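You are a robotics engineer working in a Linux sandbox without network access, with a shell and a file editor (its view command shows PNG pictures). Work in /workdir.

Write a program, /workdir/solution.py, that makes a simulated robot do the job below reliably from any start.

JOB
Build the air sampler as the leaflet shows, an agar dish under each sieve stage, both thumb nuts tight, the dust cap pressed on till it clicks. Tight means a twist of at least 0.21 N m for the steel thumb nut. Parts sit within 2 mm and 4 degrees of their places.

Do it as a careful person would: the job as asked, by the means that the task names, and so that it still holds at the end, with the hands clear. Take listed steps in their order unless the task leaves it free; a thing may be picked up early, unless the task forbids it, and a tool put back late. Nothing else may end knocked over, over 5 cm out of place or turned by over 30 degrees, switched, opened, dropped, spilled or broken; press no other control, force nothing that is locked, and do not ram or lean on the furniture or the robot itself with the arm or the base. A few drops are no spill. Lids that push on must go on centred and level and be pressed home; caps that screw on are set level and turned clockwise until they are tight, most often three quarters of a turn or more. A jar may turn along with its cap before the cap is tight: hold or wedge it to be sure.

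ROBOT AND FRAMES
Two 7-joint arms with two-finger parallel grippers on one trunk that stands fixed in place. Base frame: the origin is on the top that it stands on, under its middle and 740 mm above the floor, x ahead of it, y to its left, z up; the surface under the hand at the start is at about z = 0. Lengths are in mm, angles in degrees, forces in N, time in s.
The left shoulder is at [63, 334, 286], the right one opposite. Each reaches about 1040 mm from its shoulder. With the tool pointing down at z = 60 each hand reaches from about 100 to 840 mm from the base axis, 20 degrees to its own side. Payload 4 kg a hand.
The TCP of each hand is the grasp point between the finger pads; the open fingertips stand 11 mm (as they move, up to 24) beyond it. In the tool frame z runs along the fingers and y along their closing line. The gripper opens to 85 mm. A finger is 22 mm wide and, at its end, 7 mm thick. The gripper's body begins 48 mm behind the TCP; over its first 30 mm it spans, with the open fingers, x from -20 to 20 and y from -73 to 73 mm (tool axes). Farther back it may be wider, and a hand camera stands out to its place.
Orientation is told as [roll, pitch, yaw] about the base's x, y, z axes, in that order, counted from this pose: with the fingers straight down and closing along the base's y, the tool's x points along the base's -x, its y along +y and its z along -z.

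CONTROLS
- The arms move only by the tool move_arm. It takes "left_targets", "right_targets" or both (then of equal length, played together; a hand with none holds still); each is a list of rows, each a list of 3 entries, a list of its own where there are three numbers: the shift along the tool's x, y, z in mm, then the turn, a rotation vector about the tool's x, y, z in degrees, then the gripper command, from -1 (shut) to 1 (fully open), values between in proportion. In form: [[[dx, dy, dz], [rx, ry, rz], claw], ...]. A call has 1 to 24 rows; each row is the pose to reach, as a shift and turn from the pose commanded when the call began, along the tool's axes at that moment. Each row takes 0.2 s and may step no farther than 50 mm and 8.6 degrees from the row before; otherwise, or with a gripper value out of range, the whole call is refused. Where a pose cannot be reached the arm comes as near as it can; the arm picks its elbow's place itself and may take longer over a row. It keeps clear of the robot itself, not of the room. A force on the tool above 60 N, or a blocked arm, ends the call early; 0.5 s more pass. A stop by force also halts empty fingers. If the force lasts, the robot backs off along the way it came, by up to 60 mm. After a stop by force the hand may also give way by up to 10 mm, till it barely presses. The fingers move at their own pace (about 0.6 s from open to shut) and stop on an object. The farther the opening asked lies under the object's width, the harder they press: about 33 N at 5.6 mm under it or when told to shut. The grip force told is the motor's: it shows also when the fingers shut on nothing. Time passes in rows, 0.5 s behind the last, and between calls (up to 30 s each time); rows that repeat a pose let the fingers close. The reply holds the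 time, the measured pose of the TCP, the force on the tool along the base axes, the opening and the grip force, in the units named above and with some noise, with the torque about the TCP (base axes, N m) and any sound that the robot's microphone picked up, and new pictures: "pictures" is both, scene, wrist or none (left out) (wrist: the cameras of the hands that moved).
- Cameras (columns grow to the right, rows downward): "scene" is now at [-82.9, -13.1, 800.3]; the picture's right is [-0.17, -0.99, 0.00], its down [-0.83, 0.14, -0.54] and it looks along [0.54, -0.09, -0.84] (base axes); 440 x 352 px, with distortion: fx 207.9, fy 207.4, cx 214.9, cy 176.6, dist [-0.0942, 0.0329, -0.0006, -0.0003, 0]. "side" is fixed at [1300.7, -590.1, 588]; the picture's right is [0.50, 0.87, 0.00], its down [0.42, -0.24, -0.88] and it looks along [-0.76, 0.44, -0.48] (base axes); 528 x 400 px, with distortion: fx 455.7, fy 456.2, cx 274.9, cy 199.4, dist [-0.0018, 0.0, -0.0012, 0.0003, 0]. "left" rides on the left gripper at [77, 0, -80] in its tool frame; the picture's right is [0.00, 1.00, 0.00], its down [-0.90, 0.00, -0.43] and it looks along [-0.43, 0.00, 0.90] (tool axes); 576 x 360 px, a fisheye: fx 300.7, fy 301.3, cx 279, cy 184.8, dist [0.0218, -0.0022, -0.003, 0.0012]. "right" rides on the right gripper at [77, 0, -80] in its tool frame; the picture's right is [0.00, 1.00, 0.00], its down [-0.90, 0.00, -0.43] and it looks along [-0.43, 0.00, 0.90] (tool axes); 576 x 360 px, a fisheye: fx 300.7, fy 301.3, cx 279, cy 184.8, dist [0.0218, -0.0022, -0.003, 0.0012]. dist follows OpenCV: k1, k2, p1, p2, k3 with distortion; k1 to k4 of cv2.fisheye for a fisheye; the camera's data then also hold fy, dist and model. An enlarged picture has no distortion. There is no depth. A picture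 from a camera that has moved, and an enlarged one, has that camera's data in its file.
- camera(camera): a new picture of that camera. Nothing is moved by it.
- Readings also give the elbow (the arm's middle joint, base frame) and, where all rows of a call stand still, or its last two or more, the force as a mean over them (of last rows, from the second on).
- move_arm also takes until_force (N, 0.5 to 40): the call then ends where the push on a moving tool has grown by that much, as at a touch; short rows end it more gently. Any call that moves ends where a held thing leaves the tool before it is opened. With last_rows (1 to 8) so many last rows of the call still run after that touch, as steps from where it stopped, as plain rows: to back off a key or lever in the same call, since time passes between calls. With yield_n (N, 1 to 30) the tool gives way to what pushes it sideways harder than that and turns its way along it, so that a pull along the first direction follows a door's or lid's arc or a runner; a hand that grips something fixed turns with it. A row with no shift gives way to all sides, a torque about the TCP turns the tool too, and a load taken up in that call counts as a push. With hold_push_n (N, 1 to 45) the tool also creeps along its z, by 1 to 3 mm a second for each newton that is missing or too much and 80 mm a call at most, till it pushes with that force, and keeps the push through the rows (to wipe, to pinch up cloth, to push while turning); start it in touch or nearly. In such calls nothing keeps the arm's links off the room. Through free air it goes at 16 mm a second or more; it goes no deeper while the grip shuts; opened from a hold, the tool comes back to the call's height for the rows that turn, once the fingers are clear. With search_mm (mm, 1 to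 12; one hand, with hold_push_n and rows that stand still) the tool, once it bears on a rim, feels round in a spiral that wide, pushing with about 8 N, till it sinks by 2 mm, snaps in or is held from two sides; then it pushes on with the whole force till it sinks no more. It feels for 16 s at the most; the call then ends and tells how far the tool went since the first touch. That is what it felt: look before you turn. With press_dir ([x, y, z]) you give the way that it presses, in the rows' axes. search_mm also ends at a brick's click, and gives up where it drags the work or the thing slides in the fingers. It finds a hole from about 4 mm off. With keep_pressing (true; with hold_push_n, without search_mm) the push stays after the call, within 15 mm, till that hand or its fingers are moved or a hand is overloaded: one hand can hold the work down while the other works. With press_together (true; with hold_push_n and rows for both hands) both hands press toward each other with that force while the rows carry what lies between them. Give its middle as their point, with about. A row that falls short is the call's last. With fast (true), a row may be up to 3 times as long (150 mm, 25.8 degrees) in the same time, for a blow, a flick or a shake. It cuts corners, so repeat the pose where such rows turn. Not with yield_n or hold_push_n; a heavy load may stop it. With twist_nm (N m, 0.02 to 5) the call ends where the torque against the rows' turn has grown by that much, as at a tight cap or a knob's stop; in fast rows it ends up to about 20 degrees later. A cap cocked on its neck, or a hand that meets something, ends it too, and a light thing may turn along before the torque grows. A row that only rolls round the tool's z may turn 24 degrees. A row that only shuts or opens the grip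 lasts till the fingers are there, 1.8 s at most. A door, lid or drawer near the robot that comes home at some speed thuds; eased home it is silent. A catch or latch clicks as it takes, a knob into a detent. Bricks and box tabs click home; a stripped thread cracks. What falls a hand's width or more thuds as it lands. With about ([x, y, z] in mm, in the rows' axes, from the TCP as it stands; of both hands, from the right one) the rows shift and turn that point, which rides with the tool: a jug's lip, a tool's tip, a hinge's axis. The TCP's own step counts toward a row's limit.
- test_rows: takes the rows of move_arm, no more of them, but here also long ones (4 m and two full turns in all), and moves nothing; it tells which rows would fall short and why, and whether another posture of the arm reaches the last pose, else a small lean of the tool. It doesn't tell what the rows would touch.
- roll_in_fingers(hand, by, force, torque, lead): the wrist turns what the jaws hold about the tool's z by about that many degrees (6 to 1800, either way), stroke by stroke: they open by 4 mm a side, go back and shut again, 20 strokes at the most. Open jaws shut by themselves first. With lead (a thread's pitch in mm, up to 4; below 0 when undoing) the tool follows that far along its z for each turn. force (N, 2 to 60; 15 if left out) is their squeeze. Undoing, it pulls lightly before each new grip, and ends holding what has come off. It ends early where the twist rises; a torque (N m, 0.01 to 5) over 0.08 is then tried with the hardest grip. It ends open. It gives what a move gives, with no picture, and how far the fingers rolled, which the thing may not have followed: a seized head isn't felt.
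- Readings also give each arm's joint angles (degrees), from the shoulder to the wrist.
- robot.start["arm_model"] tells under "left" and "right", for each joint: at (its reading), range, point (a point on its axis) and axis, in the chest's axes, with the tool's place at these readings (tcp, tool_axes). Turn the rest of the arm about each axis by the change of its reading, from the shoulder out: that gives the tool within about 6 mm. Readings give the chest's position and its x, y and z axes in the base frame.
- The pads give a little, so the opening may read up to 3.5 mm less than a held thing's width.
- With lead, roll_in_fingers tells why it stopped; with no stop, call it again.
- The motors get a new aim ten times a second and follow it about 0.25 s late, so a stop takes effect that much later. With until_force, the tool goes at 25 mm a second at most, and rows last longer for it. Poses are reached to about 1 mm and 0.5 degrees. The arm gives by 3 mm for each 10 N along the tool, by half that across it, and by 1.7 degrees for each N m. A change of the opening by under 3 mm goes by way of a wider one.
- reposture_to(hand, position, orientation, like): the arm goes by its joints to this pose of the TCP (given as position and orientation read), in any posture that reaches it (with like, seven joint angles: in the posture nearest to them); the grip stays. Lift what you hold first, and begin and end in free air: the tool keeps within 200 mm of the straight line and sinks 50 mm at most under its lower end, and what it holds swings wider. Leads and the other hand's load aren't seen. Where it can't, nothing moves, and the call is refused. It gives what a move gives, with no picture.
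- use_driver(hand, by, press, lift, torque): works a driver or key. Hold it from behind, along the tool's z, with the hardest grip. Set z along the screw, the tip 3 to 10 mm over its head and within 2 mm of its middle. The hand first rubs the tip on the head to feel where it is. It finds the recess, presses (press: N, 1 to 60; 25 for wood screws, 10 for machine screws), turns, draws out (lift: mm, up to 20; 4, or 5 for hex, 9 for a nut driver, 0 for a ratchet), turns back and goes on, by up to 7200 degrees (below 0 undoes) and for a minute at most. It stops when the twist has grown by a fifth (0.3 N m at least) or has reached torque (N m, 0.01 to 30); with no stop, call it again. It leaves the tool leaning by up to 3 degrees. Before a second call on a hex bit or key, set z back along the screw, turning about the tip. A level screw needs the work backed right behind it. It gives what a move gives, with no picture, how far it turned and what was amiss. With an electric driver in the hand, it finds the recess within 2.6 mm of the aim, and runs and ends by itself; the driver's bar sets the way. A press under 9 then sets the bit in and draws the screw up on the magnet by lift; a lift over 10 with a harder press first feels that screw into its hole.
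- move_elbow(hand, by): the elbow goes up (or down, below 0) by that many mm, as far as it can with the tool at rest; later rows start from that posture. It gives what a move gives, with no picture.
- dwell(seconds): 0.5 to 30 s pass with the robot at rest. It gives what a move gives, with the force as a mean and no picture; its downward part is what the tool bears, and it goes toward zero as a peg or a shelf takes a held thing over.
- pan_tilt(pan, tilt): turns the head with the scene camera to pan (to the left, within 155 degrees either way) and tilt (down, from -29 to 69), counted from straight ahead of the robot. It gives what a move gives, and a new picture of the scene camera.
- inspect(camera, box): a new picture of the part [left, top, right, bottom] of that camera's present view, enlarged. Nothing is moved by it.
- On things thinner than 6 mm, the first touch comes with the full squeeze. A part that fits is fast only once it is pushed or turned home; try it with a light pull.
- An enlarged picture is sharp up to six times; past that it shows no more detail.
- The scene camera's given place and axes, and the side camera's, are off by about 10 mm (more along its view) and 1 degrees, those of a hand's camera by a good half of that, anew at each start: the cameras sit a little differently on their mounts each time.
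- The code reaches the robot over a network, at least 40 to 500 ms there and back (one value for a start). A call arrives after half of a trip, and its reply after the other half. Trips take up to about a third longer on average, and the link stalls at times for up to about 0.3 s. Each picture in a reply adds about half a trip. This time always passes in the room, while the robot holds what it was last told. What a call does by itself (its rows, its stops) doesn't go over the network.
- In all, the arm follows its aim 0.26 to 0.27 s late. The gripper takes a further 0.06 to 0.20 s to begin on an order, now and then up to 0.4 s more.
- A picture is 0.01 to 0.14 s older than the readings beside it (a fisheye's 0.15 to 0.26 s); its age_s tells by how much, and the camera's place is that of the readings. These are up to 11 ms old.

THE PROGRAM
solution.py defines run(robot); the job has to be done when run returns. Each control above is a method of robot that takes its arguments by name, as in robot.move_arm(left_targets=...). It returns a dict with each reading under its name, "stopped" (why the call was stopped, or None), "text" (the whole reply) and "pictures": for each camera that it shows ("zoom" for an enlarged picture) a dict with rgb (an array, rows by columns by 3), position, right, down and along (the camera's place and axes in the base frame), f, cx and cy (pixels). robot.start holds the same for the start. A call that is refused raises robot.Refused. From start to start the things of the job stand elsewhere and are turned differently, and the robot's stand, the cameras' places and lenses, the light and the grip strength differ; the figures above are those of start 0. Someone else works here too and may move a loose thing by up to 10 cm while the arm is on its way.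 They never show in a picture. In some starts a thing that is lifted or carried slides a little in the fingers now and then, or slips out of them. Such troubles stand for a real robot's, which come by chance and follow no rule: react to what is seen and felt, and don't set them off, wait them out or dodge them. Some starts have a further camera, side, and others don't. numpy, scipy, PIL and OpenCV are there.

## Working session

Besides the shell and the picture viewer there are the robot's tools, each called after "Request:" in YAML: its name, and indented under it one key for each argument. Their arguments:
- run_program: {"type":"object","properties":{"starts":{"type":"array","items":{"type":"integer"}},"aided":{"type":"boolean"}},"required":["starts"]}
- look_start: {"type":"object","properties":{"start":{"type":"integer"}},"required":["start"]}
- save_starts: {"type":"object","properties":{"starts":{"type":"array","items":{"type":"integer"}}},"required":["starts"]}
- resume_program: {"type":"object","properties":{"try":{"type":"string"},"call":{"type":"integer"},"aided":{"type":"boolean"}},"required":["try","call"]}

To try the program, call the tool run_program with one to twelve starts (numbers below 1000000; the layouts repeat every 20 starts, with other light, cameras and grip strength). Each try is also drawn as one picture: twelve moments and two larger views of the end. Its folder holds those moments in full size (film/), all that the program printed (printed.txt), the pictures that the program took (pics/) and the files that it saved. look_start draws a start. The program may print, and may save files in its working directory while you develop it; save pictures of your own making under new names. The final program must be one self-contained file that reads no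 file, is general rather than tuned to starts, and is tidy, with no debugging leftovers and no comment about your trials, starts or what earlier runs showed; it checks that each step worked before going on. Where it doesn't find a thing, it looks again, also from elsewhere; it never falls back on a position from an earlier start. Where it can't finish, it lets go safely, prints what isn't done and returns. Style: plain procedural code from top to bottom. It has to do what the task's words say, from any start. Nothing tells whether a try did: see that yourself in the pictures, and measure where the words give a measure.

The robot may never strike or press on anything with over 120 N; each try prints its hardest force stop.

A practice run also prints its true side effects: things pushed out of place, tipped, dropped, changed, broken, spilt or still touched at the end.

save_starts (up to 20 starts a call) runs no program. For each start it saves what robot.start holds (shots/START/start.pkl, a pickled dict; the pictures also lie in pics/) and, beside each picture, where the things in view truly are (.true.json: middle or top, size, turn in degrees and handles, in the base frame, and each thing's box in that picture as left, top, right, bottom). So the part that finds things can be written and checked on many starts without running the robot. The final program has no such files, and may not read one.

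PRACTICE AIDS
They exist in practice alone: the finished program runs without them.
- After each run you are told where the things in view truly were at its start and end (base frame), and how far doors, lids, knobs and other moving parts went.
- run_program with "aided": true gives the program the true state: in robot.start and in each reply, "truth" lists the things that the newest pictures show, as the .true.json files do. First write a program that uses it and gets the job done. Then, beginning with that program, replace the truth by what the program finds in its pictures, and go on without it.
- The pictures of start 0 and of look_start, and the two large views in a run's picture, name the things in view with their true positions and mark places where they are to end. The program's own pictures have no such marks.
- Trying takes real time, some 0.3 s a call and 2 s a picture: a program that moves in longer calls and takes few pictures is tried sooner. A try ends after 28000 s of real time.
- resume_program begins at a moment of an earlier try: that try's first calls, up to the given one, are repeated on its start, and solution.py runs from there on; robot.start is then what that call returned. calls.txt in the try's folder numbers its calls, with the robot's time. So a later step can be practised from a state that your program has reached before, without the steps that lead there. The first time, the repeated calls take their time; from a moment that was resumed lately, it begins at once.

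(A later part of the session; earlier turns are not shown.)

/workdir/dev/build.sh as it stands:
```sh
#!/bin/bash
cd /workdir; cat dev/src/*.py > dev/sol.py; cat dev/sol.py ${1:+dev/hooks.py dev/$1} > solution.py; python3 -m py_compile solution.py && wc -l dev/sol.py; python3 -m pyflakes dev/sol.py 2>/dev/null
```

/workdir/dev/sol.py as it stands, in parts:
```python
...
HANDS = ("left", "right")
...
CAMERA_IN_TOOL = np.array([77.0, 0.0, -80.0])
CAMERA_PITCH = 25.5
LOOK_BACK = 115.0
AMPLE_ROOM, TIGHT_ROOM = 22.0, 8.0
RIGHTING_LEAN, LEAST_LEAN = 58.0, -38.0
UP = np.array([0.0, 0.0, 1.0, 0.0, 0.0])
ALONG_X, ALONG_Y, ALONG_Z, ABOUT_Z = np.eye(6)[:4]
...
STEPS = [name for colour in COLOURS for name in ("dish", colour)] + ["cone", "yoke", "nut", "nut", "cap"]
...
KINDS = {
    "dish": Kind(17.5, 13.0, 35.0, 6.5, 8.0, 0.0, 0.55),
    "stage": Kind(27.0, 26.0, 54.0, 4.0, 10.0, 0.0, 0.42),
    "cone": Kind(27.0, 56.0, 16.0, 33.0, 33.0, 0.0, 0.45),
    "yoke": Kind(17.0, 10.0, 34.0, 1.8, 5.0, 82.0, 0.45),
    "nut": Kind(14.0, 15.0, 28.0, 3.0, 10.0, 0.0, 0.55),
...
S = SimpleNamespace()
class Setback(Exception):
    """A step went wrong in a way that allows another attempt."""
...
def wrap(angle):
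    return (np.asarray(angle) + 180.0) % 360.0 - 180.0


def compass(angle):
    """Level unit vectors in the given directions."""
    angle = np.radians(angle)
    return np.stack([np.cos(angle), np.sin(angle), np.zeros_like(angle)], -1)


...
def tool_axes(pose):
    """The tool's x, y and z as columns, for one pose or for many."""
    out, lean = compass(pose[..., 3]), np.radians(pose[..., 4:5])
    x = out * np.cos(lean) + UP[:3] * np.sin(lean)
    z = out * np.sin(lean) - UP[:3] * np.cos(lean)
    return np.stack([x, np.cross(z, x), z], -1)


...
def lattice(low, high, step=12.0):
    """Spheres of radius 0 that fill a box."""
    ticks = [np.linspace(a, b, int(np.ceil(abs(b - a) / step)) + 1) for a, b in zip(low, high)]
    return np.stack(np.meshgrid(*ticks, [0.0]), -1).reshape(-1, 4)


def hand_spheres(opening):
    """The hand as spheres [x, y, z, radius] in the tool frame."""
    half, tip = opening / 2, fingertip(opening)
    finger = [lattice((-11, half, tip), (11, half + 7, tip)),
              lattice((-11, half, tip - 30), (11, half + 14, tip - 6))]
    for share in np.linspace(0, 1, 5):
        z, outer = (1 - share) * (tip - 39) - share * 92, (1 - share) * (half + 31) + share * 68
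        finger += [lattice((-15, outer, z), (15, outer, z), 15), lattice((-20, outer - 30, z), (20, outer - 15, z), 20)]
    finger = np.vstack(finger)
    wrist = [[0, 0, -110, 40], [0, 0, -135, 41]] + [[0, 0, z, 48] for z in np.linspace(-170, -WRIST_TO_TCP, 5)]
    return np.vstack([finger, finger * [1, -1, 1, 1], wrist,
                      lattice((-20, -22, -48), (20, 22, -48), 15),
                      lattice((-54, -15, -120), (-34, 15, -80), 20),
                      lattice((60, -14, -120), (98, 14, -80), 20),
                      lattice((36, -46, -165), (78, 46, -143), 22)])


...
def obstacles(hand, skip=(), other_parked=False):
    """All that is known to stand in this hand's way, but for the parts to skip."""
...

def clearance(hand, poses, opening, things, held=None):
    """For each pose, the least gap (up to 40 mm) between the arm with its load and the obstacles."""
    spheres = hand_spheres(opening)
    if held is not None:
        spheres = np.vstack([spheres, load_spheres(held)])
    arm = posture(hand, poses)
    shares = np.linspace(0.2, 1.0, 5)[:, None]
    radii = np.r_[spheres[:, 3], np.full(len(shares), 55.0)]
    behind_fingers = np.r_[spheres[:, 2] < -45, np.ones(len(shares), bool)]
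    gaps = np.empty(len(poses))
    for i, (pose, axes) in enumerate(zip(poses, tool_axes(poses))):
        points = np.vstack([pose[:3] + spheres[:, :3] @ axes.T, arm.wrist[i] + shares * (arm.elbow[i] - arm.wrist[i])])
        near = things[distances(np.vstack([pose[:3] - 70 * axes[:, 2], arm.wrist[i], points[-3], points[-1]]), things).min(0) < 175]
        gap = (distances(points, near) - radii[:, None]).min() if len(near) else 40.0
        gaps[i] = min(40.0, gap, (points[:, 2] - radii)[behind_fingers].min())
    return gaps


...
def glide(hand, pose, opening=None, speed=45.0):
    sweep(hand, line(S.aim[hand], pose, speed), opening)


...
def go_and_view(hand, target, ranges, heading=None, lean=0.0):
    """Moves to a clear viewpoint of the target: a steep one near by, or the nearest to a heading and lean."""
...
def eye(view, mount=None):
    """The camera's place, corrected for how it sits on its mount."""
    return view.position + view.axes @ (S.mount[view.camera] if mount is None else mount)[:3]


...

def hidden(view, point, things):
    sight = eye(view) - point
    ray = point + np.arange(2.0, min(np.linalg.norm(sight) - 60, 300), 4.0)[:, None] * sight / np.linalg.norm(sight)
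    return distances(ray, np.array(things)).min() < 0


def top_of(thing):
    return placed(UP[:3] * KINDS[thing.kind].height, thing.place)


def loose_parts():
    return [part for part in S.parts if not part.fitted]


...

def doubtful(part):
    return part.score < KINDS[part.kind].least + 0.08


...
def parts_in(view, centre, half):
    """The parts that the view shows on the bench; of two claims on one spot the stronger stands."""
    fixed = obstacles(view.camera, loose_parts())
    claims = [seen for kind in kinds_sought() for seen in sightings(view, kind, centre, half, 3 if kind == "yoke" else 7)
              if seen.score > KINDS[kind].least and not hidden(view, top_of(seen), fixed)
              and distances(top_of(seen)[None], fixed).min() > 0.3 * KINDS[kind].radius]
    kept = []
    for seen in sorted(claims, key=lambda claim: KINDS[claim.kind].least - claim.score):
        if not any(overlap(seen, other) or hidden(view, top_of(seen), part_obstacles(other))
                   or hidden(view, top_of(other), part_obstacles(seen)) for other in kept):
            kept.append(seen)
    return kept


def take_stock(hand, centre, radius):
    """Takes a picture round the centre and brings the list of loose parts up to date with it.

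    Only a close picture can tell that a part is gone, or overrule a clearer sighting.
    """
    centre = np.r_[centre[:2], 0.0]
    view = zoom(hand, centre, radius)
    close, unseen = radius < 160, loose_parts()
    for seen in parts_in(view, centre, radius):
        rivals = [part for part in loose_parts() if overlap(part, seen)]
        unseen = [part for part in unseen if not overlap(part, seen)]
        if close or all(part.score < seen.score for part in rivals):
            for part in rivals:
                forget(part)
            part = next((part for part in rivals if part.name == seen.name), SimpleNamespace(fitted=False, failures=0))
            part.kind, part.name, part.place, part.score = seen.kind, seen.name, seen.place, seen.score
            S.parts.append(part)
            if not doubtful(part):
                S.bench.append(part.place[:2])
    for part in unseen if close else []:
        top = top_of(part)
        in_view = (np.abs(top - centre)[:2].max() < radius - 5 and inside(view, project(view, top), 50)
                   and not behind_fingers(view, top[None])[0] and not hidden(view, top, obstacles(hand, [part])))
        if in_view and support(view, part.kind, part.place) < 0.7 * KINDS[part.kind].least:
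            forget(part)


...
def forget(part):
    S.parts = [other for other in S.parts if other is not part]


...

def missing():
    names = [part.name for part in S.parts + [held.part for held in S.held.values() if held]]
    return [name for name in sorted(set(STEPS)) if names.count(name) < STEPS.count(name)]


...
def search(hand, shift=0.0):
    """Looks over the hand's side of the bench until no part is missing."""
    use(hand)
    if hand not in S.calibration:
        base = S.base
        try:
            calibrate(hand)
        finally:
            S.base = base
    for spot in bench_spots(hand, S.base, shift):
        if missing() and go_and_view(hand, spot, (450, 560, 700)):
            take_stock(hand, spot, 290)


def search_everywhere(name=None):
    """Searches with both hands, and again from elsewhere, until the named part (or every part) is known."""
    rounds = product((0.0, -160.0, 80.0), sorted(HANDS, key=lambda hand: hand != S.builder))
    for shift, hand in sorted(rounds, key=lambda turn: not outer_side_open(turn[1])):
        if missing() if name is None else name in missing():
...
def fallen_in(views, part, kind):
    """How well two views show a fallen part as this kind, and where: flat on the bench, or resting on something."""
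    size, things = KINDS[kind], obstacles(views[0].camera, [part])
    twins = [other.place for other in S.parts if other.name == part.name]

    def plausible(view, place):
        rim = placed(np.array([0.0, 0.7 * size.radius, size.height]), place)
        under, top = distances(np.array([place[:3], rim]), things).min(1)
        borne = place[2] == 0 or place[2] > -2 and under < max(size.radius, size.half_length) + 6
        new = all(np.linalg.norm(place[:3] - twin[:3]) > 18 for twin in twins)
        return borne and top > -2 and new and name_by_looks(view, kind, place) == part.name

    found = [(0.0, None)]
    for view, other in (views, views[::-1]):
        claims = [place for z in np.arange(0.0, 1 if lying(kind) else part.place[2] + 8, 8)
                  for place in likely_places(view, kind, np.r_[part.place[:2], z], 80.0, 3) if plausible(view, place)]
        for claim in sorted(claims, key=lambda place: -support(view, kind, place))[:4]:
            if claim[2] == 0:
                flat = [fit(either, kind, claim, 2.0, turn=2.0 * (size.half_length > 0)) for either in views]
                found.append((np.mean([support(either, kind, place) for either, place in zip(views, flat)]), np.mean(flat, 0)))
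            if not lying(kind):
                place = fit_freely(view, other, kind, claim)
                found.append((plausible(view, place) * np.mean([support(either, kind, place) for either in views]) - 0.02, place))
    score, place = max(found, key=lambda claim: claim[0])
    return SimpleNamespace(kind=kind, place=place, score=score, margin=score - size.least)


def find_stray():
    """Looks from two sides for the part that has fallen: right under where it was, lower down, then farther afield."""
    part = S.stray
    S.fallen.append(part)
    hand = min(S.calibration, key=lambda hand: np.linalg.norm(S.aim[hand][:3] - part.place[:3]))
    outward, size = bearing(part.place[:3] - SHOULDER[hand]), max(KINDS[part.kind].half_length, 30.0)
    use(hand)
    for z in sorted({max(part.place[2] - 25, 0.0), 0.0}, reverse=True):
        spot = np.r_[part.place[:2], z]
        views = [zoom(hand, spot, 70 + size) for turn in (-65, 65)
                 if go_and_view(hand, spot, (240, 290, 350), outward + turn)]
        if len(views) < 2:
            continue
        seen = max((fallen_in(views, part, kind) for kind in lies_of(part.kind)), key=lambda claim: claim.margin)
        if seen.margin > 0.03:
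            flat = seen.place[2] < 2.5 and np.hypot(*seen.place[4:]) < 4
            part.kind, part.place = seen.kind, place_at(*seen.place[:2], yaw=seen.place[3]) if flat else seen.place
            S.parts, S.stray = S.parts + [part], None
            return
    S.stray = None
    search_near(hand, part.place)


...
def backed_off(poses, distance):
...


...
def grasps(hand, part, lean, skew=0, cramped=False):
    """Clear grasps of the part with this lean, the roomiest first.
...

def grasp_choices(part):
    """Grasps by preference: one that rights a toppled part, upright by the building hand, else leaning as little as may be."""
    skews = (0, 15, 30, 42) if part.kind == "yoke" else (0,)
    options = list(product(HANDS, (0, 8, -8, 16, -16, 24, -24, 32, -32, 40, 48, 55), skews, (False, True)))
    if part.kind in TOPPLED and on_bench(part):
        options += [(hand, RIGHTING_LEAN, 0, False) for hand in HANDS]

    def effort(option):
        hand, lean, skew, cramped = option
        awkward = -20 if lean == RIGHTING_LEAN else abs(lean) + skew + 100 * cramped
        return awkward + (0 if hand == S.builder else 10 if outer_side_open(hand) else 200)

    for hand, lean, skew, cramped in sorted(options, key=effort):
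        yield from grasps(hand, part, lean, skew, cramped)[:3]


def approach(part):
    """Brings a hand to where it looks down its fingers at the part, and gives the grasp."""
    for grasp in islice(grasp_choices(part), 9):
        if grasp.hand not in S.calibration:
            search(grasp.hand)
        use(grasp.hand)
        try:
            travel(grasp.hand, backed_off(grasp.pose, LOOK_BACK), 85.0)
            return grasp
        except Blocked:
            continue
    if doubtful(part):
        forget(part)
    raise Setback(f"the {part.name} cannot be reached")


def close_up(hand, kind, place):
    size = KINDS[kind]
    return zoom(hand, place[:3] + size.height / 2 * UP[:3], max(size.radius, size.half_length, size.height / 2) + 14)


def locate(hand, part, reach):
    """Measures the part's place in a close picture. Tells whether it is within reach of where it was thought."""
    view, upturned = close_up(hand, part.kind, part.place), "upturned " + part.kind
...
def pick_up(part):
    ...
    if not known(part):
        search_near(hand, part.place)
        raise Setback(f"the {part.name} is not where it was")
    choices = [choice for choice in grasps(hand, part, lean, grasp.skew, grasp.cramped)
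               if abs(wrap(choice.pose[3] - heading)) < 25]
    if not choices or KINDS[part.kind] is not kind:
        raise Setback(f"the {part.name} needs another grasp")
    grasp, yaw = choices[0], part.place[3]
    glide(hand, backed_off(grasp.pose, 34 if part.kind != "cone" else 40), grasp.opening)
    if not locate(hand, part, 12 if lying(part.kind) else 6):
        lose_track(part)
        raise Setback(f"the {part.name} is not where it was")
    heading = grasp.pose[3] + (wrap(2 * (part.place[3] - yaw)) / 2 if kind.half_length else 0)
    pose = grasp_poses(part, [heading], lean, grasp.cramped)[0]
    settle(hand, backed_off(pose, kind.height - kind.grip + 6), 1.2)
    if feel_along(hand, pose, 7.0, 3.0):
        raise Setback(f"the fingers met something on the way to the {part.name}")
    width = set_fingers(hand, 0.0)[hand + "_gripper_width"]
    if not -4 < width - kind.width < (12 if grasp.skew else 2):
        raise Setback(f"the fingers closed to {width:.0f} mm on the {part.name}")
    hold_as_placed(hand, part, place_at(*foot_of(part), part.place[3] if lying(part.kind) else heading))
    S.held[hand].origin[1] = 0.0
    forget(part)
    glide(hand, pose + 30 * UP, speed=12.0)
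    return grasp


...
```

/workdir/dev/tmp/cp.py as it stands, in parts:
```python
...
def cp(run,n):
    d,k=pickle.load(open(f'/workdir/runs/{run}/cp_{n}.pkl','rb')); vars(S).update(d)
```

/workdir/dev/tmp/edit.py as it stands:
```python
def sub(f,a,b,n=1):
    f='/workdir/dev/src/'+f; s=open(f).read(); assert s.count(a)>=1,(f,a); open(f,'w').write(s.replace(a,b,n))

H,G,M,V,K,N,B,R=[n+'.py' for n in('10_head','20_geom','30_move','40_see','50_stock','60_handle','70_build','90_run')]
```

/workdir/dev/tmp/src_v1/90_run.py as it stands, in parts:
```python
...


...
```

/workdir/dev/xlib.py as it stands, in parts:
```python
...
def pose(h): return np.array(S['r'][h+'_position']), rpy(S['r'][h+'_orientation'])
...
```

```bash
cd /workdir/dev; cat src/70_build.py src/90_run.py; cat tmp/cp.py; cat hooks.py; cat t_5.py
```

```text
# ---------------------------------------------------------------- building

def building_headings(hand):
    """The headings in which the hand fits down between the tie rods, the easiest first."""
    headings = S.base[3] + np.array([40.0, -40.0, 140.0, -140.0])
    arms = [posture(hand, np.array([np.r_[S.base[:2], z, heading, 0] for z in (50, 150, 250)])) for heading in headings]
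    return [headings[i] for i in np.argsort([arm.turned[0] for arm in arms]) if arms[i].good.all()]


def fitted(kind):
    return [part for part in S.parts if part.fitted and part.kind == kind]


def seat_for(kind):
    """Where the next part of this kind belongs, how far above that it first meets something, and the hand's heading."""
    hand, stages = S.builder, fitted("stage")
    below = stages[-1].place if stages else S.base
    heading = building_headings(hand)[0]
    if kind in ("dish", "stage", "cone"):
        centre = below[:2] + np.clip(S.base[:2] - below[:2], -0.5, 0.5)
        return np.r_[centre, SEAT_Z + STAGE_PITCH * len(stages)], 5.0 if kind == "dish" else 13.0, heading
    cone = fitted("cone")[0]
    along = min((S.base[3], S.base[3] + 180), key=lambda turn: posture(hand, np.r_[S.base[:2], 190, turn, 0]).turned)
    if kind == "yoke":
        return np.r_[(cone.place[:2] + S.base[:2]) / 2, COLLAR_Z], 26.0, along
    if kind == "nut":
        rod = rod_places()[len(fitted("nut"))]
        return np.r_[rod[:2], NUT_Z], 9.0, bearing(rod - SHOULDER[hand]) + 100
    return np.r_[cone.place[:2], cone.place[2] + KINDS["cone"].height - 12], 12.0, heading


def in_place(part):
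    """Whether the part sits level in its place; a nut or the cap need only rest there, to be turned or pressed home."""
    if part.kind in TOPPLED:
        return False
    kind, (seat, entry, heading) = KINDS[part.kind], seat_for(part.kind)
    above = part.place[2] - seat[2] - (entry if part.kind in ("nut", "cap") else 0)
    askew = abs(wrap(2 * (part.place[3] - heading))) / 2 if kind.half_length else 0
    return (np.linalg.norm(part.place[:2] - seat[:2]) < 2.5 and part.place[2] > seat[2] - 2.5 and above < 1.5
            and askew < 4 and kind.radius * np.radians(np.hypot(*part.place[4:])) < 1.3)


def ease_off(hand):
    """Takes the push off what the hand bears on: the arm gives by 0.3 mm for each newton."""
    take_aim_from_reading(hand)
    for _ in range(3):
        push = S.reading[hand + "_contact_force"][2]
        if abs(push) > 3.0:
            follow(hand, [S.aim[hand] + 0.3 * push * UP] * 2)
            take_aim_from_reading(hand)


def line_up(hand, seat, entry, heading):
    """Holds the part just over where it first meets something, and gives the pose that has it on its seat."""
    look_at_load(hand)
    pose = carry_pose(S.held[hand], seat, heading)
    settle(hand, pose + (entry + 2.5) * UP)
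    return pose


def lower_onto(hand, seat, pose):
    """Lowers the held part onto its seat, feeling round for it if need be. Tells whether it got there.

    The yoke may bind on the studs while it is held, and slides home once it is let go.
    """
    push = np.clip(0.4 * S.reading[hand + "_gripper_force"], 5.0, 9.0)
    feel_along(hand, pose - 6 * UP, push, 1.0)
    bound = S.held[hand].part.kind == "yoke"
    if held_place(hand)[2] - seat[2] > (4.0 if bound else 1.3):
        follow(hand, [S.aim[hand]] * 4, hold_push_n=push, search_mm=4.0)
    home = held_place(hand)[2] - seat[2] < (8.0 if bound else 1.3)
    ease_off(hand)
    return home


def turned_clockwise(pose, angles):
    return pose - np.asarray(angles, float)[..., None] * [0.0, 0.0, 0.0, 1.0, 0.0]


def start_thread(hand, seat, pose):
    """Sets the held nut on its stud and turns it under a light push. Tells whether it then holds against a pull."""
    if not feel_along(hand, pose + 3 * UP, 4.0, 0.7):
        return False
    for half in np.split(turned_clockwise(S.aim[hand], np.linspace(7.5, 210, 28)), 2):
        if follow(hand, half, hold_push_n=4.0, twist_nm=0.15)["stopped"]:
            break
    ease_off(hand)
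    holds = feel_along(hand, S.aim[hand] + 11 * UP, 4.0, 0.5)
    ease_off(hand)
    return holds


def press_on(hand, seat, pose):
    """Presses the held cap onto the inlet, no harder than the grip bears. Tells whether it went down on it."""
    S.clicked = False
    feel_along(hand, pose - 9 * UP, 17.0, 1.2)
    home = held_place(hand)[2] - seat[2] < 1.5
    ease_off(hand)
    return home


def put_in_place(hand):
    """Fits the held part, lets go of it, and looks whether it sits where it should."""
    part = S.held[hand].part
    seat, entry, heading = seat_for(part.kind)
    fit_on = {"nut": start_thread, "cap": press_on}.get(part.kind, lower_onto)
    for _ in range(3):
        travel(hand, carry_pose(S.held[hand], seat + (entry + 12) * UP[:3], heading))
        if fit_on(hand, seat, line_up(hand, seat, entry, heading)):
            break
        glide(hand, S.aim[hand] + (seat[2] + entry + 12 - held_place(hand)[2]) * UP, speed=8.0)
    else:
        raise Setback(f"the {part.name} does not go into its place")
    if part.kind == "nut":
        release(hand, held_place(hand)[2])
    else:
        release(hand, seat[2])
        if not (locate(hand, part, 4) and in_place(part)):
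            lose_track(part)
            raise Setback(f"the {part.name} is not in its place")
    part.fitted = True


def choose(name):
    """The loose part of this name to take next: a surely seen one near the base that has given no trouble."""
    if name not in [part.name for part in loose_parts()]:
        search_everywhere(name)
    parts = [part for part in loose_parts() if part.name == name]
    if not parts:
        raise Hopeless(f"no {name} is to be seen")
    return min(parts, key=lambda part: np.linalg.norm(part.place[:2] - S.base[:2]) + 200 * part.failures
               + 600 * doubtful(part) + 5000 * standing(part))


def fetch_and_fit(name):
    """Takes a part to its place. One that is toppled, or that the building hand cannot take squarely, is first put right."""
    part = choose(name)
    part.failures += 1
    if in_place(part):
        part.fitted = True
        return
    for _ in range(7):
        level = standing(part)
        grasp = pick_up(part)
        if level and grasp.hand == S.builder and grasp.pose[4] == 0 and not grasp.cramped:
            put_in_place(grasp.hand)
            return
        if grasp.pose[4] == RIGHTING_LEAN:
            tip_forward(S.held[grasp.hand])
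        set_aside(grasp.hand)
    raise Setback(f"the {name} cannot be taken upright")


def press_top(hand, part, force):
    """Presses on a fitted part with the shut fingers, and notes how high it stands."""
    reach = KINDS[part.kind].height + fingertip(0.0)
    top = np.r_[part.place[:2], part.place[2] + reach, bearing(part.place[:3] - SHOULDER[hand]), 0.0]
    travel(hand, top + 20 * UP)
    set_fingers(hand, 0.0)
    if not feel_along(hand, top - 18 * UP, force, 1.2):
        raise Setback(f"the {part.name} is not where it was fitted")
    ease_off(hand)
    part.place[2] = measured(hand)[0][2] - reach
    glide(hand, S.aim[hand] + 25 * UP, speed=10.0)


def tighten(hand, pose):
    """Turns the nut between the fingers on in small steps, and gives the greatest twist that it bore."""
    twist = 0.0
    for angle in np.arange(3.0, 61, 3):
        twist = max(twist, follow(hand, [turned_clockwise(pose, angle)] * 2)[hand + "_torque"][2])
        if twist > FIRM_TWIST:
            break
    return twist


def screw_home(index):
    """Runs a nut down its stud stroke by stroke, tightens it, and feels whether it sits on the yoke.

    Fingers that slip on the knurl before the twist is firm still take the nut a little farther with each stroke.
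    """
    hand, nut, rod = S.builder, fitted("nut")[index], rod_places()[index]
    low = SimpleNamespace(kind="nut", place=place_at(*rod[:2], NUT_Z + 1.5))
    pose, opening = grasp_poses(low, [bearing(rod - SHOULDER[hand]) + 75], 0)[0], KINDS["nut"].width + 11
    travel(hand, pose + 30 * UP, opening)
    settle(hand, pose + 22 * UP, 0.8)
    if feel_along(hand, pose, 7.0, 3.0):
        raise Setback("the fingers met something on the way to the nut")
    twists, seated = [0.0], nut.place[2] < NUT_Z + 1.5
    for stroke in range(30):
        glide(hand, pose)
        if abs(set_fingers(hand, 0.0)[hand + "_gripper_width"] - KINDS["nut"].width) > 4:
            raise Setback("the nut is not between the fingers")
        if seated:
            twists.append(tighten(hand, pose))
            seated = twists[-1] > SEATED_TWIST
        else:
            reply = follow(hand, turned_clockwise(pose, np.linspace(0, 150, 21)), twist_nm=SEATED_TWIST)
            seated = bool(reply["stopped"]) or stroke > 14
        set_fingers(hand, opening)
        if max(twists) > FIRM_TWIST or sum(twist > TIGHT_TWIST for twist in twists) >= 5:
            break
    glide(hand, S.aim[hand] + 32 * UP, speed=12.0)
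    press_top(hand, nut, 3.0)
    if max(twists) <= TIGHT_TWIST or nut.place[2] > NUT_Z + 1.5:
        raise Setback("the nut is not tight on the yoke")


def press_home():
    """Presses harder on the cap if it has not clicked yet."""
    if not S.clicked:
        press_top(S.builder, fitted("cap")[0], 35.0)
    if not S.clicked:
        raise Setback("the cap has not clicked")


# ---------------------------------------------------------------- recovering

def withdraw(hand):
    """Frees the hand from whatever its fingers stand round or on."""
    take_aim_from_reading(hand)
    if clearance(hand, S.aim[hand][None], 85.0, obstacles(hand))[0] < 15:
        if S.held[hand] is None:
            set_fingers(hand, max(S.opening[hand], S.reading[hand + "_gripper_width"] + 10))
        glide(hand, backed_off(S.aim[hand], 45), speed=10.0)


def recover():
    """After a setback: frees the hands, puts down what they hold, and finds what has fallen."""
    for hand in HANDS:
        withdraw(hand)
        if S.held[hand] is not None:
            set_aside(hand)
    if S.stray is not None:
        find_stray()


def persist(step, *arguments, attempts=8):
    """Carries out a step, starting afresh after each setback."""
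    for attempt in range(attempts):
        try:
            if attempt:
                recover()
            return step(*arguments)
        except (Setback, S.robot.Refused) as setback:
            print(setback)
    raise Hopeless("too many setbacks")


# ---------------------------------------------------------------- the job

def begin(robot):
    S.robot, S.reading = robot, dict(robot.start)
    S.lens = robot.start["pictures"]
    S.aim, S.aim_axes, S.rests, S.opening = {}, {}, {}, {hand: 85.0 for hand in HANDS}
    S.held, S.stray, S.fallen, S.clicked = {hand: None for hand in HANDS}, None, [], False
    S.mount, S.calibration = {camera: np.zeros(7) for camera in (*HANDS, "scene")}, {}
    S.base, S.leaflet, S.parts, S.bench = None, None, [], [(0.0, 0.0)]
    for hand in HANDS:
        take_aim_from_reading(hand)


def raise_arms():
    for hand in HANDS:
        reposture(hand, rest_pose(hand))


def choose_builder():
    able = [hand for hand in HANDS if building_headings(hand)]
    if not able:
        raise Setback("neither hand reaches the base")
    S.builder = min(able, key=lambda hand: abs(np.linalg.norm(S.base[:2] - SHOULDER[hand][:2]) - 430)
                    + 300 * (not outer_side_open(hand)))
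    S.bench += [S.base[:2], S.leaflet[:2]]


def prepare():
    """Finds the leaflet, the base and the parts, and calibrates the building hand's camera."""
    for step in (raise_arms, find_leaflet, find_base, choose_builder):
        persist(step, attempts=2)
    for step in (use, calibrate, calibrate_close_up, look_closer_at_leaflet):
        persist(step, S.builder, attempts=3)
    search_everywhere()


def clear_hands():
    recover()
    for hand in HANDS:
        park(hand)


def run(robot):
    begin(robot)
    work = [(f"fit the {name}", fetch_and_fit, name) for name in STEPS[:-1]]
    work += [(f"tighten nut {index + 1}", screw_home, index) for index in (0, 1, 0)]
    work += [("fit the cap", fetch_and_fit, "cap"), ("press the cap till it clicks", press_home)]
    try:
        prepare()
        while work:
            persist(*work[0][1:])
            work.pop(0)
    except Hopeless as reason:
        print(f"Not done ({reason}):", ", ".join(step[0] for step in work))
    try:
        persist(clear_hands, attempts=3)
    except Hopeless:
        print("Not done: park the hands")
import sys; sys.path.insert(0,'/workdir/dev')
from ov import *
def cp(run,n):
    d,k=pickle.load(open(f'/workdir/runs/{run}/cp_{n}.pkl','rb')); vars(S).update(d)


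# ---- development hooks
import pickle,time,traceback,functools,os
np.set_printoptions(suppress=True,linewidth=220,precision=2)
LOG=[]; CALLS=[]; cv2.setNumThreads(1)
class Spy:
    def __init__(s,r): s.r=r; s.start=r.start; s.Refused=r.Refused; s.n=0; s.truth=[]; s.drop_in=None
    def __getattr__(s,k):
        f=getattr(s.r,k)
        def g(**a):
            cut=False
            if k=='move_arm' and s.drop_in is not None:
                key=[x for x in a if 'targets' in x][0]; rows=a[key]
                if s.drop_in<len(rows):
                    rows=(rows+[rows[-1]]*5)[:min(24,s.drop_in+5)]; a[key]=[[r[0],r[1],min(1,r[2]+.45) if i>=s.drop_in else r[2]] for i,r in enumerate(rows)]; cut=True; s.drop_in=None
                else: s.drop_in-=len(rows)
            o=f(**a); s.n+=1
            if cut: o['stopped']='EMULATED: the held thing left the tool'
            CALLS.append((s.n,k,a,{x:y for x,y in o.items() if x not in('pictures','text','truth')}))
            if o.get('truth'): s.truth=o['truth']; watch(s)
            if k in('roll_in_fingers','move_elbow','dwell') or o.get('stopped') or any(x in a for x in('until_force','hold_push_n','twist_nm')) or o.get('heard'):
                h=a.get('hand') or ('left' if 'left_targets' in a else 'right')
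                extra={x:y for x,y in o.items() if not x.startswith(('left','right','chest','head','stopped')) and x not in('pictures','text','truth','time_s','stopped')}
                print(f"   #{s.n} t{o.get('time_s')} {k}",{x:y for x,y in a.items() if 'targets' not in x},'stop:',(o.get('stopped') or '')[:75],'p',o.get(h+'_position'),'F',o.get(h+'_contact_force'),'T',o.get(h+'_torque'),'w',o.get(h+'_gripper_width'),extra or '')
            return o
        return g
SEEN={}
def watch(s):
    if not hasattr(S,'held'): return
    for t in s.truth:
        c=np.array(t['centre']); L=SEEN.setdefault(t['name'],[]); many=5 if 'dish' in t['name'] else 2 if 'nut' in t['name'] else 1
        if any(np.linalg.norm(c-a)<2.5 and abs(t.get('tilt',0)-b)<4 for a,b in L): continue
        if any(S.held[h] is not None and np.linalg.norm(measured(h)[0]-c)<60 for h in HANDS): continue
        near_base=S.base is not None and np.linalg.norm(c[:2]-S.base[:2])<70 and t.get('tilt',0)<3
        mine=any(np.linalg.norm(p.place[:2]-c[:2])<6 for p in S.parts) and t.get('tilt',0)<3
        rest=abs(c[2]-t["size"][2]/2)<1.6 or t.get("tilt",0)>5
        if len(L)>=many and not mine and rest: print(f'   #{s.n} TRUTH NEW',t['name'],t['centre'],'tilt',t.get('tilt'))
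        L.append((c,t.get('tilt',0)))
def true_near(kind,p):
    T=[t for t in S.robot.truth if upright_kind(kind) in t['name']]
    if not T: return None
    t=min(T,key=lambda t:np.linalg.norm(np.array(t['centre'])-p[:3])); return np.r_[np.array(t['centre'])-[0,0,KINDS[kind].height/2]-p[:3],wrap(2*(t['yaw']-p[3]))/2 if kind=='yoke' else t.get('tilt',0)]
def hook(name,after):
    f=globals()[name]
    @functools.wraps(f)
    def g(*a,**k):
        o=f(*a,**k)
        try: after(o,*a,**k)
        except Exception as e: print('HOOK FAILED',name,repr(e))
        return o
    globals()[name]=g
def say(*a): print(f"#{S.robot.n} t{S.reading['time_s']:.0f}",*a)
def _zoom(o,hand,target,radius):
    o.n=S.robot.n; LAST[0]=o
    LOG.append(dict(n=o.n,view={k:(cv2.imencode('.png',v.astype('u1'))[1] if k=='rgb' else v) for k,v in vars(o).items()},target=np.array(target),radius=radius,mount=S.mount[hand].copy(),base=None if S.base is None else S.base.copy(),why=traceback.extract_stack()[-3].name,truth=S.robot.truth))
LAST=[None]
hook('zoom',_zoom)
hook('find_leaflet',lambda o:say('leaflet',S.leaflet[[0,1,3]]))
hook('look_closer_at_leaflet',lambda o,h:say('leaflet',S.leaflet[[0,1,3]]))
hook('find_base',lambda o:say('base',S.base[:4]))
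hook('calibrate',lambda o,h:say('calib',h,len(S.calibration[h]),S.mount[h],S.base[:4]))
hook('calibrate_close_up',lambda o,h:say('calib2',h,len(S.calibration[h]),S.mount[h],S.base[:4]))
hook('take_stock',lambda o,h,c,r:say('stock',h,c[:2].round(),r,len(S.parts),'missing',missing() if r>130 else ''))
hook('approach',lambda o,p:say('APPROACH',p.name,p.kind*(p.kind in TOPPLED),o.hand,o.pose.round(),'open',round(o.opening),'skew',o.skew,'CRAMPED'*o.cramped,'merit',round(o.merit,1)))
def _loc(o,h,p,r):
    LOG[-1].update(kind=p.kind,place=p.place.copy(),ok=o); say('locate',p.name,o,p.place[:4],'sup',round(support(LAST[0],p.kind,p.place),2),'true-',true_near(p.kind,p.place))
hook('locate',_loc)
def _load(o,h):
    hd=S.held[h]; pl=held_place(h); LOG[-1].update(kind=hd.part.kind,place=pl); say('load',hd.origin,'up',np.degrees(hd.axes[:2,2]),'sup',round(support(LAST[0],hd.part.kind,pl),2),'true-',true_near(hd.part.kind,pl))
hook('look_at_load',_load)
hook('pick_up',lambda o,p:say('picked',S.held[o.hand].origin,'w',S.reading[o.hand+'_gripper_width'],'f',S.reading[o.hand+'_gripper_force']))
hook('settle',lambda o,h,p,*a:say('settle err',np.r_[(measured_pose(h)-p)[:3],wrap((measured_pose(h)-p)[3:])]))
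hook('start_thread',lambda o,h,seat,*a:say('thread',o,'off',(held_place(h)[:3]-seat)))
hook('press_on',lambda o,h,seat,*a:say('pressed',o,S.clicked,'off',(held_place(h)[:3]-seat)))
hook('press_top',lambda o,h,p,f:say('top',p.name,p.place[:3],'clicked',S.clicked))
hook('fetch_and_fit',lambda o,n:checkpoint(n))
hook('prepare',lambda o:checkpoint('prepared'))
_recover=recover
def recover():
    if S.base is not None: checkpoint('RECOVER')
    _recover()
hook('lower_onto',lambda o,h,seat,*a:say('lowered',o,'off',(held_place(h)[:3]-seat),'seat',seat))
def checkpoint(tag):
    d={k:v for k,v in vars(S).items() if k!='robot'}
    d['calibration']={h:[] for h in d['calibration']}
    pickle.dump((d,S.robot.n),open(f'cp_{S.robot.n}.pkl','wb')); say('CHECKPOINT',tag)
def restore(robot,run,n):
    d,k=pickle.load(open(f'/workdir/runs/{run}/cp_{n}.pkl','rb')); S.fallen=[]; vars(S).update(d); S.robot=Spy(robot); S.robot.n=k; note(robot.start); [take_aim_from_reading(h) for h in HANDS]
def dump():
    import resource
    pickle.dump(LOG,open('log.pkl','wb')); pickle.dump(CALLS,open('calls.pkl','wb')); print('cpu',round(time.process_time()),'rss',resource.getrusage(resource.RUSAGE_SELF).ru_maxrss//1024,' '*2000)
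def _fallen(o,views,part,kind):
    say('FALLEN',part.name,'guess',part.place[:3].round(),kind,'found',o.place,'score',round(o.score,2),'margin',round(o.margin,2),'true-',None if o.place is None else true_near(kind,o.place))
hook('fallen_in',_fallen)
hook('tighten',lambda o,h,p:say('TIGHTEN',round(o,2),'turned',wrap(p[3]-S.aim[h][3]).round(),'grip',S.reading[h+'_gripper_force'],'el',np.linalg.norm(posture(h,p).elbow-S.reading[h+'_elbow']).round()))
hook('reposture',lambda o,h,p:S.base is not None and say('UNFLIP',h,p.round(),S.reading[h+'_joint angles']))
hook('tip_forward',lambda o,h:say('TIP',h.part.kind,h.origin))
hook('release',lambda o,h,z:S.parts[-1].place[2]<1 and say('RELEASED',S.parts[-1].kind,S.parts[-1].place[:4],S.aim[h].round()))
_run=run
def run(robot):
    try: _run(Spy(robot))
    except Exception: traceback.print_exc(file=__import__('sys').stdout)
    say('END'); dump()
```

```bash
cd /workdir/dev/tmp; cp -r ../src src_v4; cat > e40.py <<'EOF'
from edit import *
sub(H,'''CAMERA_PITCH = 25.5
''','''CAMERA_PITCH = 25.5
# The hand's palm, cable box, camera and camera housing, each by two corners in the tool frame.
HAND_BOXES = np.array([[(-20, -22, -78), (20, 22, -48)], [(-54, -15, -120), (-34, 15, -80)],
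                       [(60, -14, -120), (98, 14, -80)], [(36, -46, -165), (78, 46, -143)]], float)
''')
sub(G,'''    return np.vstack([finger, finger * [1, -1, 1, 1], wrist,
                      lattice((-20, -22, -48), (20, 22, -48), 15),
                      lattice((-54, -15, -120), (-34, 15, -80), 20),
                      lattice((60, -14, -120), (98, 14, -80), 20),
                      lattice((36, -46, -165), (78, 46, -143), 22)])
''','''    return np.vstack([finger, finger * [1, -1, 1, 1], wrist] + [lattice(*box, 22) for box in HAND_BOXES])
''')
sub(G,'''def clearance(hand, poses, opening, things, held=None):
''','''def slim_gaps(poses, things):
    """For each pose, the gap between the hand's boxes and columns so slim that they would fit between its spheres."""
    chain = np.array([[x, y, z, radius] for x, y, _, _, _, radius, _, top in things if 0 < radius < 15
                      for z in np.arange(top - radius / 2, 0, -6.0)]).reshape(-1, 4)
    local = ((chain[:, :3] - poses[:, None, :3]) @ tool_axes(poses))[:, :, None]
    outside = np.maximum(np.maximum(HAND_BOXES[:, 0] - local, local - HAND_BOXES[:, 1]), 0)
    return (np.linalg.norm(outside, axis=-1) - chain[:, 3:]).min((1, 2), initial=40.0)


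def clearance(hand, poses, opening, things, held=None):
''')
sub(G,'''    gaps = np.empty(len(poses))
''','''    gaps = slim_gaps(poses, things)
''')
sub(G,'''gaps[i] = min(40.0, gap, (points''','''gaps[i] = min(gaps[i], gap, (points''')
EOF
python e40.py; cd ..; ./build.sh t_5.py; cat tmp/v9.py; ls ../runs | tail -30; grep -l "CHECKPOINT prepared" ../runs/03[12]*/printed.txt | head -30 | while read f; do echo $f $(grep "CHECKPOINT prepared" $f); done
```

```text
1921 dev/sol.py
from cp import *
cp('032_start113',293); S.fallen=[]
L=load('032_start113'); ims=[]
for l in L:
    if l['n'] in (289,291):
        v=l['v']; S.mount[v.camera]=l['mount']; ims.append(draw(v,[('stage',place_at(187.7,-282.4))],560,str(l['n'])))
sheet(ims,2)
hand='left'; part=[p for p in S.parts if p.name=='orange'][0]
things=obstacles(hand,[part]); print(S.base,S.mount['left'], S.aim['right'])
for z in (60,50,44,40,30):
    pose=np.array([188,-282,z,60,0.]); each=np.array([clearance(hand,pose[None],62,t[None])[0] for t in things]); o=np.argsort(each)[:3]
    print(z,[(each[i].round(1),things[i][[0,1,3,4,5,6,7]].round()) for i in o])
print([(p.name,p.place[:3].round()) for p in S.parts])
C=pickle.load(open('/workdir/runs/032_start113/calls.pkl','rb'))
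for c in C:
    if c[0] in (292,293,301,310): print(c[0],c[3]['stopped'],{k:v for k,v in c[3].items() if k.startswith('left')}, posture('left',np.r_[c[3]['left_position'],60,0]).elbow, c[3]['right_elbow'])
028_start78
029_start53
030_start81
030_start82
031_start100
031_start101
031_start102
031_start103
031_start104
031_start105
031_start106
031_start107
031_start108
031_start109
031_start110
031_start111
032_start112
032_start113
032_start114
032_start115
032_start116
032_start117
032_start118
032_start119
032_start121
032_start127
032_start133
032_start138
033_start127
033_start138
../runs/031_start100/printed.txt #44 t143 CHECKPOINT prepared
../runs/031_start101/printed.txt #72 t254 CHECKPOINT prepared
../runs/031_start102/printed.txt #39 t131 CHECKPOINT prepared
../runs/031_start103/printed.txt #37 t116 CHECKPOINT prepared
../runs/031_start104/printed.txt #35 t118 CHECKPOINT prepared
../runs/031_start105/printed.txt #38 t123 CHECKPOINT prepared
../runs/031_start106/printed.txt #37 t118 CHECKPOINT prepared
../runs/031_start107/printed.txt #72 t262 CHECKPOINT prepared
../runs/031_start108/printed.txt #35 t118 CHECKPOINT prepared
../runs/031_start109/printed.txt #35 t115 CHECKPOINT prepared
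../runs/031_start110/printed.txt #37 t129 CHECKPOINT prepared
../runs/031_start111/printed.txt #42 t144 CHECKPOINT prepared
../runs/032_start112/printed.txt #39 t137 CHECKPOINT prepared
../runs/032_start113/printed.txt #78 t262 CHECKPOINT prepared
../runs/032_start114/printed.txt #35 t112 CHECKPOINT prepared
../runs/032_start115/printed.txt #40 t133 CHECKPOINT prepared
../runs/032_start116/printed.txt #39 t125 CHECKPOINT prepared
../runs/032_start117/printed.txt #35 t110 CHECKPOINT prepared
../runs/032_start118/printed.txt #65 t217 CHECKPOINT prepared
../runs/032_start119/printed.txt #35 t112 CHECKPOINT prepared
../runs/032_start121/printed.txt #74 t256 CHECKPOINT prepared
../runs/032_start127/printed.txt #160 t600 CHECKPOINT prepared
../runs/032_start133/printed.txt #78 t286 CHECKPOINT prepared
../runs/032_start138/printed.txt #66 t222 CHECKPOINT prepared
```

```bash
cd /workdir/dev/tmp; cat > e41.py <<'EOF'
from edit import *
# hidden takes an eye point
sub(K,'''def hidden(view, point, things):
    sight = eye(view) - point
''','''def hidden(seen_from, point, things):
    sight = seen_from - point
''')
import re
s=open(K).read(); s=s.replace('hidden(view, ','hidden(eye(view), '); open(K,'w').write(s)
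sub(K,'''def doubtful(part):
    return part.score < KINDS[part.kind].least + 0.08
''','''def certainty(part):
    return part.score - KINDS[part.kind].least


def doubtful(part):
    return certainty(part) < 0.08
''')
sub(K,'''sorted(claims, key=lambda claim: KINDS[claim.kind].least - claim.score)''','''sorted(claims, key=certainty, reverse=True)''')
sub(K,'''all(part.score < seen.score for part in rivals)''','''all(certainty(part) < certainty(seen) for part in rivals)''')
sub(K,'''def missing():
    names = [part.name for part in S.parts + [held.part for held in S.held.values() if held]]
    return [name for name in sorted(set(STEPS)) if names.count(name) < STEPS.count(name)]
''','''def surplus(name):
    """How many more parts of this name are listed than the sampler takes."""
    return [part.name for part in S.parts + [held.part for held in S.held.values() if held]].count(name) - STEPS.count(name)


def missing():
    return [name for name in sorted(set(STEPS)) if surplus(name) < 0]
''')
sub(K,'''    """Looks over the hand's side of the bench until no part is missing."""''',
'''    """Looks over the hand's side of the bench until no part is missing. One too many of a name may be the missing one."""''')
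sub(K,'''            take_stock(hand, spot, 290)


def search_everywhere''','''            take_stock(hand, spot, 290)
    for part in sorted(loose_parts(), key=certainty):
        if missing() and surplus(part.name) > 0 and go_and_view(hand, part.place, (260, 320, 380)):
            take_stock(hand, part.place, 150)


def search_everywhere''')
sub(K,'''    return SimpleNamespace(kind=kind, place=place, score=score, margin=score - size.least)''','''    return SimpleNamespace(kind=kind, place=place, score=score)''')
sub(K,''' key=lambda claim: claim.margin)
        if seen.margin > 0.03:''',''' key=certainty)
        if certainty(seen) > 0.03:''')

# grasps that failed twice come last
sub(N,'''def grasp_choices(part):''','''def spoilt(grasp):
    """Whether much the same grasp has failed twice."""
    return sum(other.hand == grasp.hand and other.pose[4] == grasp.pose[4] and abs(wrap(other.pose[3] - grasp.pose[3])) < 28
               and np.linalg.norm(other.pose[:3] - grasp.pose[:3]) < 15 for other in S.failed_grasps) > 1


def grasp_choices(part):''')
sub(N,'''        yield from grasps(hand, part, lean, skew, cramped)[:3]
''','''        yield from [grasp for grasp in grasps(hand, part, lean, skew, cramped) if not spoilt(grasp)][:3]
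''')
sub(N,'''    if doubtful(part):
        forget(part)
    raise Setback(f"the {part.name} cannot be reached")
''','''    if doubtful(part):
        forget(part)
    S.failed_grasps.clear()
    raise Setback(f"the {part.name} cannot be reached")


def vantage(grasp, part):
    """The nearest pose on the way to the grasp from which the camera sees the part, past all that stands about."""
    things, rim = obstacles(grasp.hand, [part]), top_of(part) + KINDS[part.kind].radius * compass(np.arange(0, 360, 45))
    poses = [backed_off(grasp.pose, distance) for distance in (40 if part.kind == "cone" else 34, 60, 85, LOOK_BACK)]
    return min(poses, key=lambda pose: max(sum(hidden(pose[:3] + tool_axes(pose) @ CAMERA_IN_TOOL, point, things) for point in rim), 2))
''')
sub(N,'''    glide(hand, backed_off(grasp.pose, 34 if part.kind != "cone" else 40), grasp.opening)
''','''    S.failed_grasps.append(grasp)
    glide(hand, vantage(grasp, part), grasp.opening)
''')
sub(N,'''    S.held[hand].origin[1] = 0.0
    forget(part)
''','''    S.held[hand].origin[1] = 0.0
    S.failed_grasps.clear()
    forget(part)
''')
sub(R,'''    S.held, S.stray, S.fallen, S.clicked = {hand: None for hand in HANDS}, None, [], False
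''','''    S.held, S.stray, S.fallen, S.failed_grasps, S.clicked = {hand: None for hand in HANDS}, None, [], [], False
''')
EOF
python e41.py; cd ..; sed -i "s/'margin',round(o.margin,2)/'margin',round(certainty(o),2)/" hooks.py; sed -i 's/S.fallen=\[\]; vars/S.fallen=[]; S.failed_grasps=[]; vars/' hooks.py; ./build.sh t_5.py
cat > tmp/v11.py <<'EOF'
from cp import *
import glob,re,time
for f in sorted(glob.glob('/workdir/runs/03[12]*/printed.txt')):
    run=f.split('/')[-2]; n=int(re.search(r'#(\d+) t\d+ CHECKPOINT prepared',open(f).read()).group(1))
    S.fallen=[]; S.failed_grasps=[]; cp(run,n); t=time.time(); out=[]
    for p in S.parts:
        g=next(grasp_choices(p),None)
        if g is None: out.append(f'{p.name}{p.place[:2].round()} NONE'); continue
        d=np.linalg.norm(vantage(g,p)[:3]-g.pose[:3])
        if g.cramped or g.pose[4] or g.hand!=S.builder or d>41 or g.skew: out.append(f"{p.name}{p.place[:2].round()} {g.hand[0]} h{g.pose[3]:.0f} l{g.pose[4]:.0f} s{g.skew} {'CR'*g.cramped} v{d:.0f}")
    print(run,S.builder,round(time.time()-t),'|',' ; '.join(out),flush=True)
EOF
cd tmp; python v11.py
```

```text
1921 dev/sol.pyTraceback (most recent call last):
  File "/workdir/dev/tmp/e41.py", line 9, in <module>
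    s=open(K).read(); s=s.replace('hidden(view, ','hidden(eye(view), '); open(K,'w').write(s)
      ~~~~^^^
FileNotFoundError: [Errno 2] No such file or directory: '50_stock.py'
Traceback (most recent call last):
  File "/workdir/dev/tmp/v11.py", line 9, in <module>
    d=np.linalg.norm(vantage(g,p)[:3]-g.pose[:3])
                     ^^^^^^^
NameError: name 'vantage' is not defined
```

```bash
cd /workdir/dev/tmp; cat edit.py; python - <<'EOF'
s=open('e41.py').read()
a=s.index("sub(K,'''def hidden(view"); b=s.index("import re")
s=s[:a]+s[b:]
s=s.replace("open(K)","open('../src/'+K)").replace("open(K,'w')","open('../src/'+K,'w')")
open('e41.py','w').write(s)
EOF
python e41.py && cd .. && ./build.sh t_5.py && cd tmp && python v11.py
```

```text
def sub(f,a,b,n=1):
    f='/workdir/dev/src/'+f; s=open(f).read(); assert s.count(a)>=1,(f,a); open(f,'w').write(s.replace(a,b,n))

H,G,M,V,K,N,B,R=[n+'.py' for n in('10_head','20_geom','30_move','40_see','50_stock','60_handle','70_build','90_run')]
1948 dev/sol.py
```

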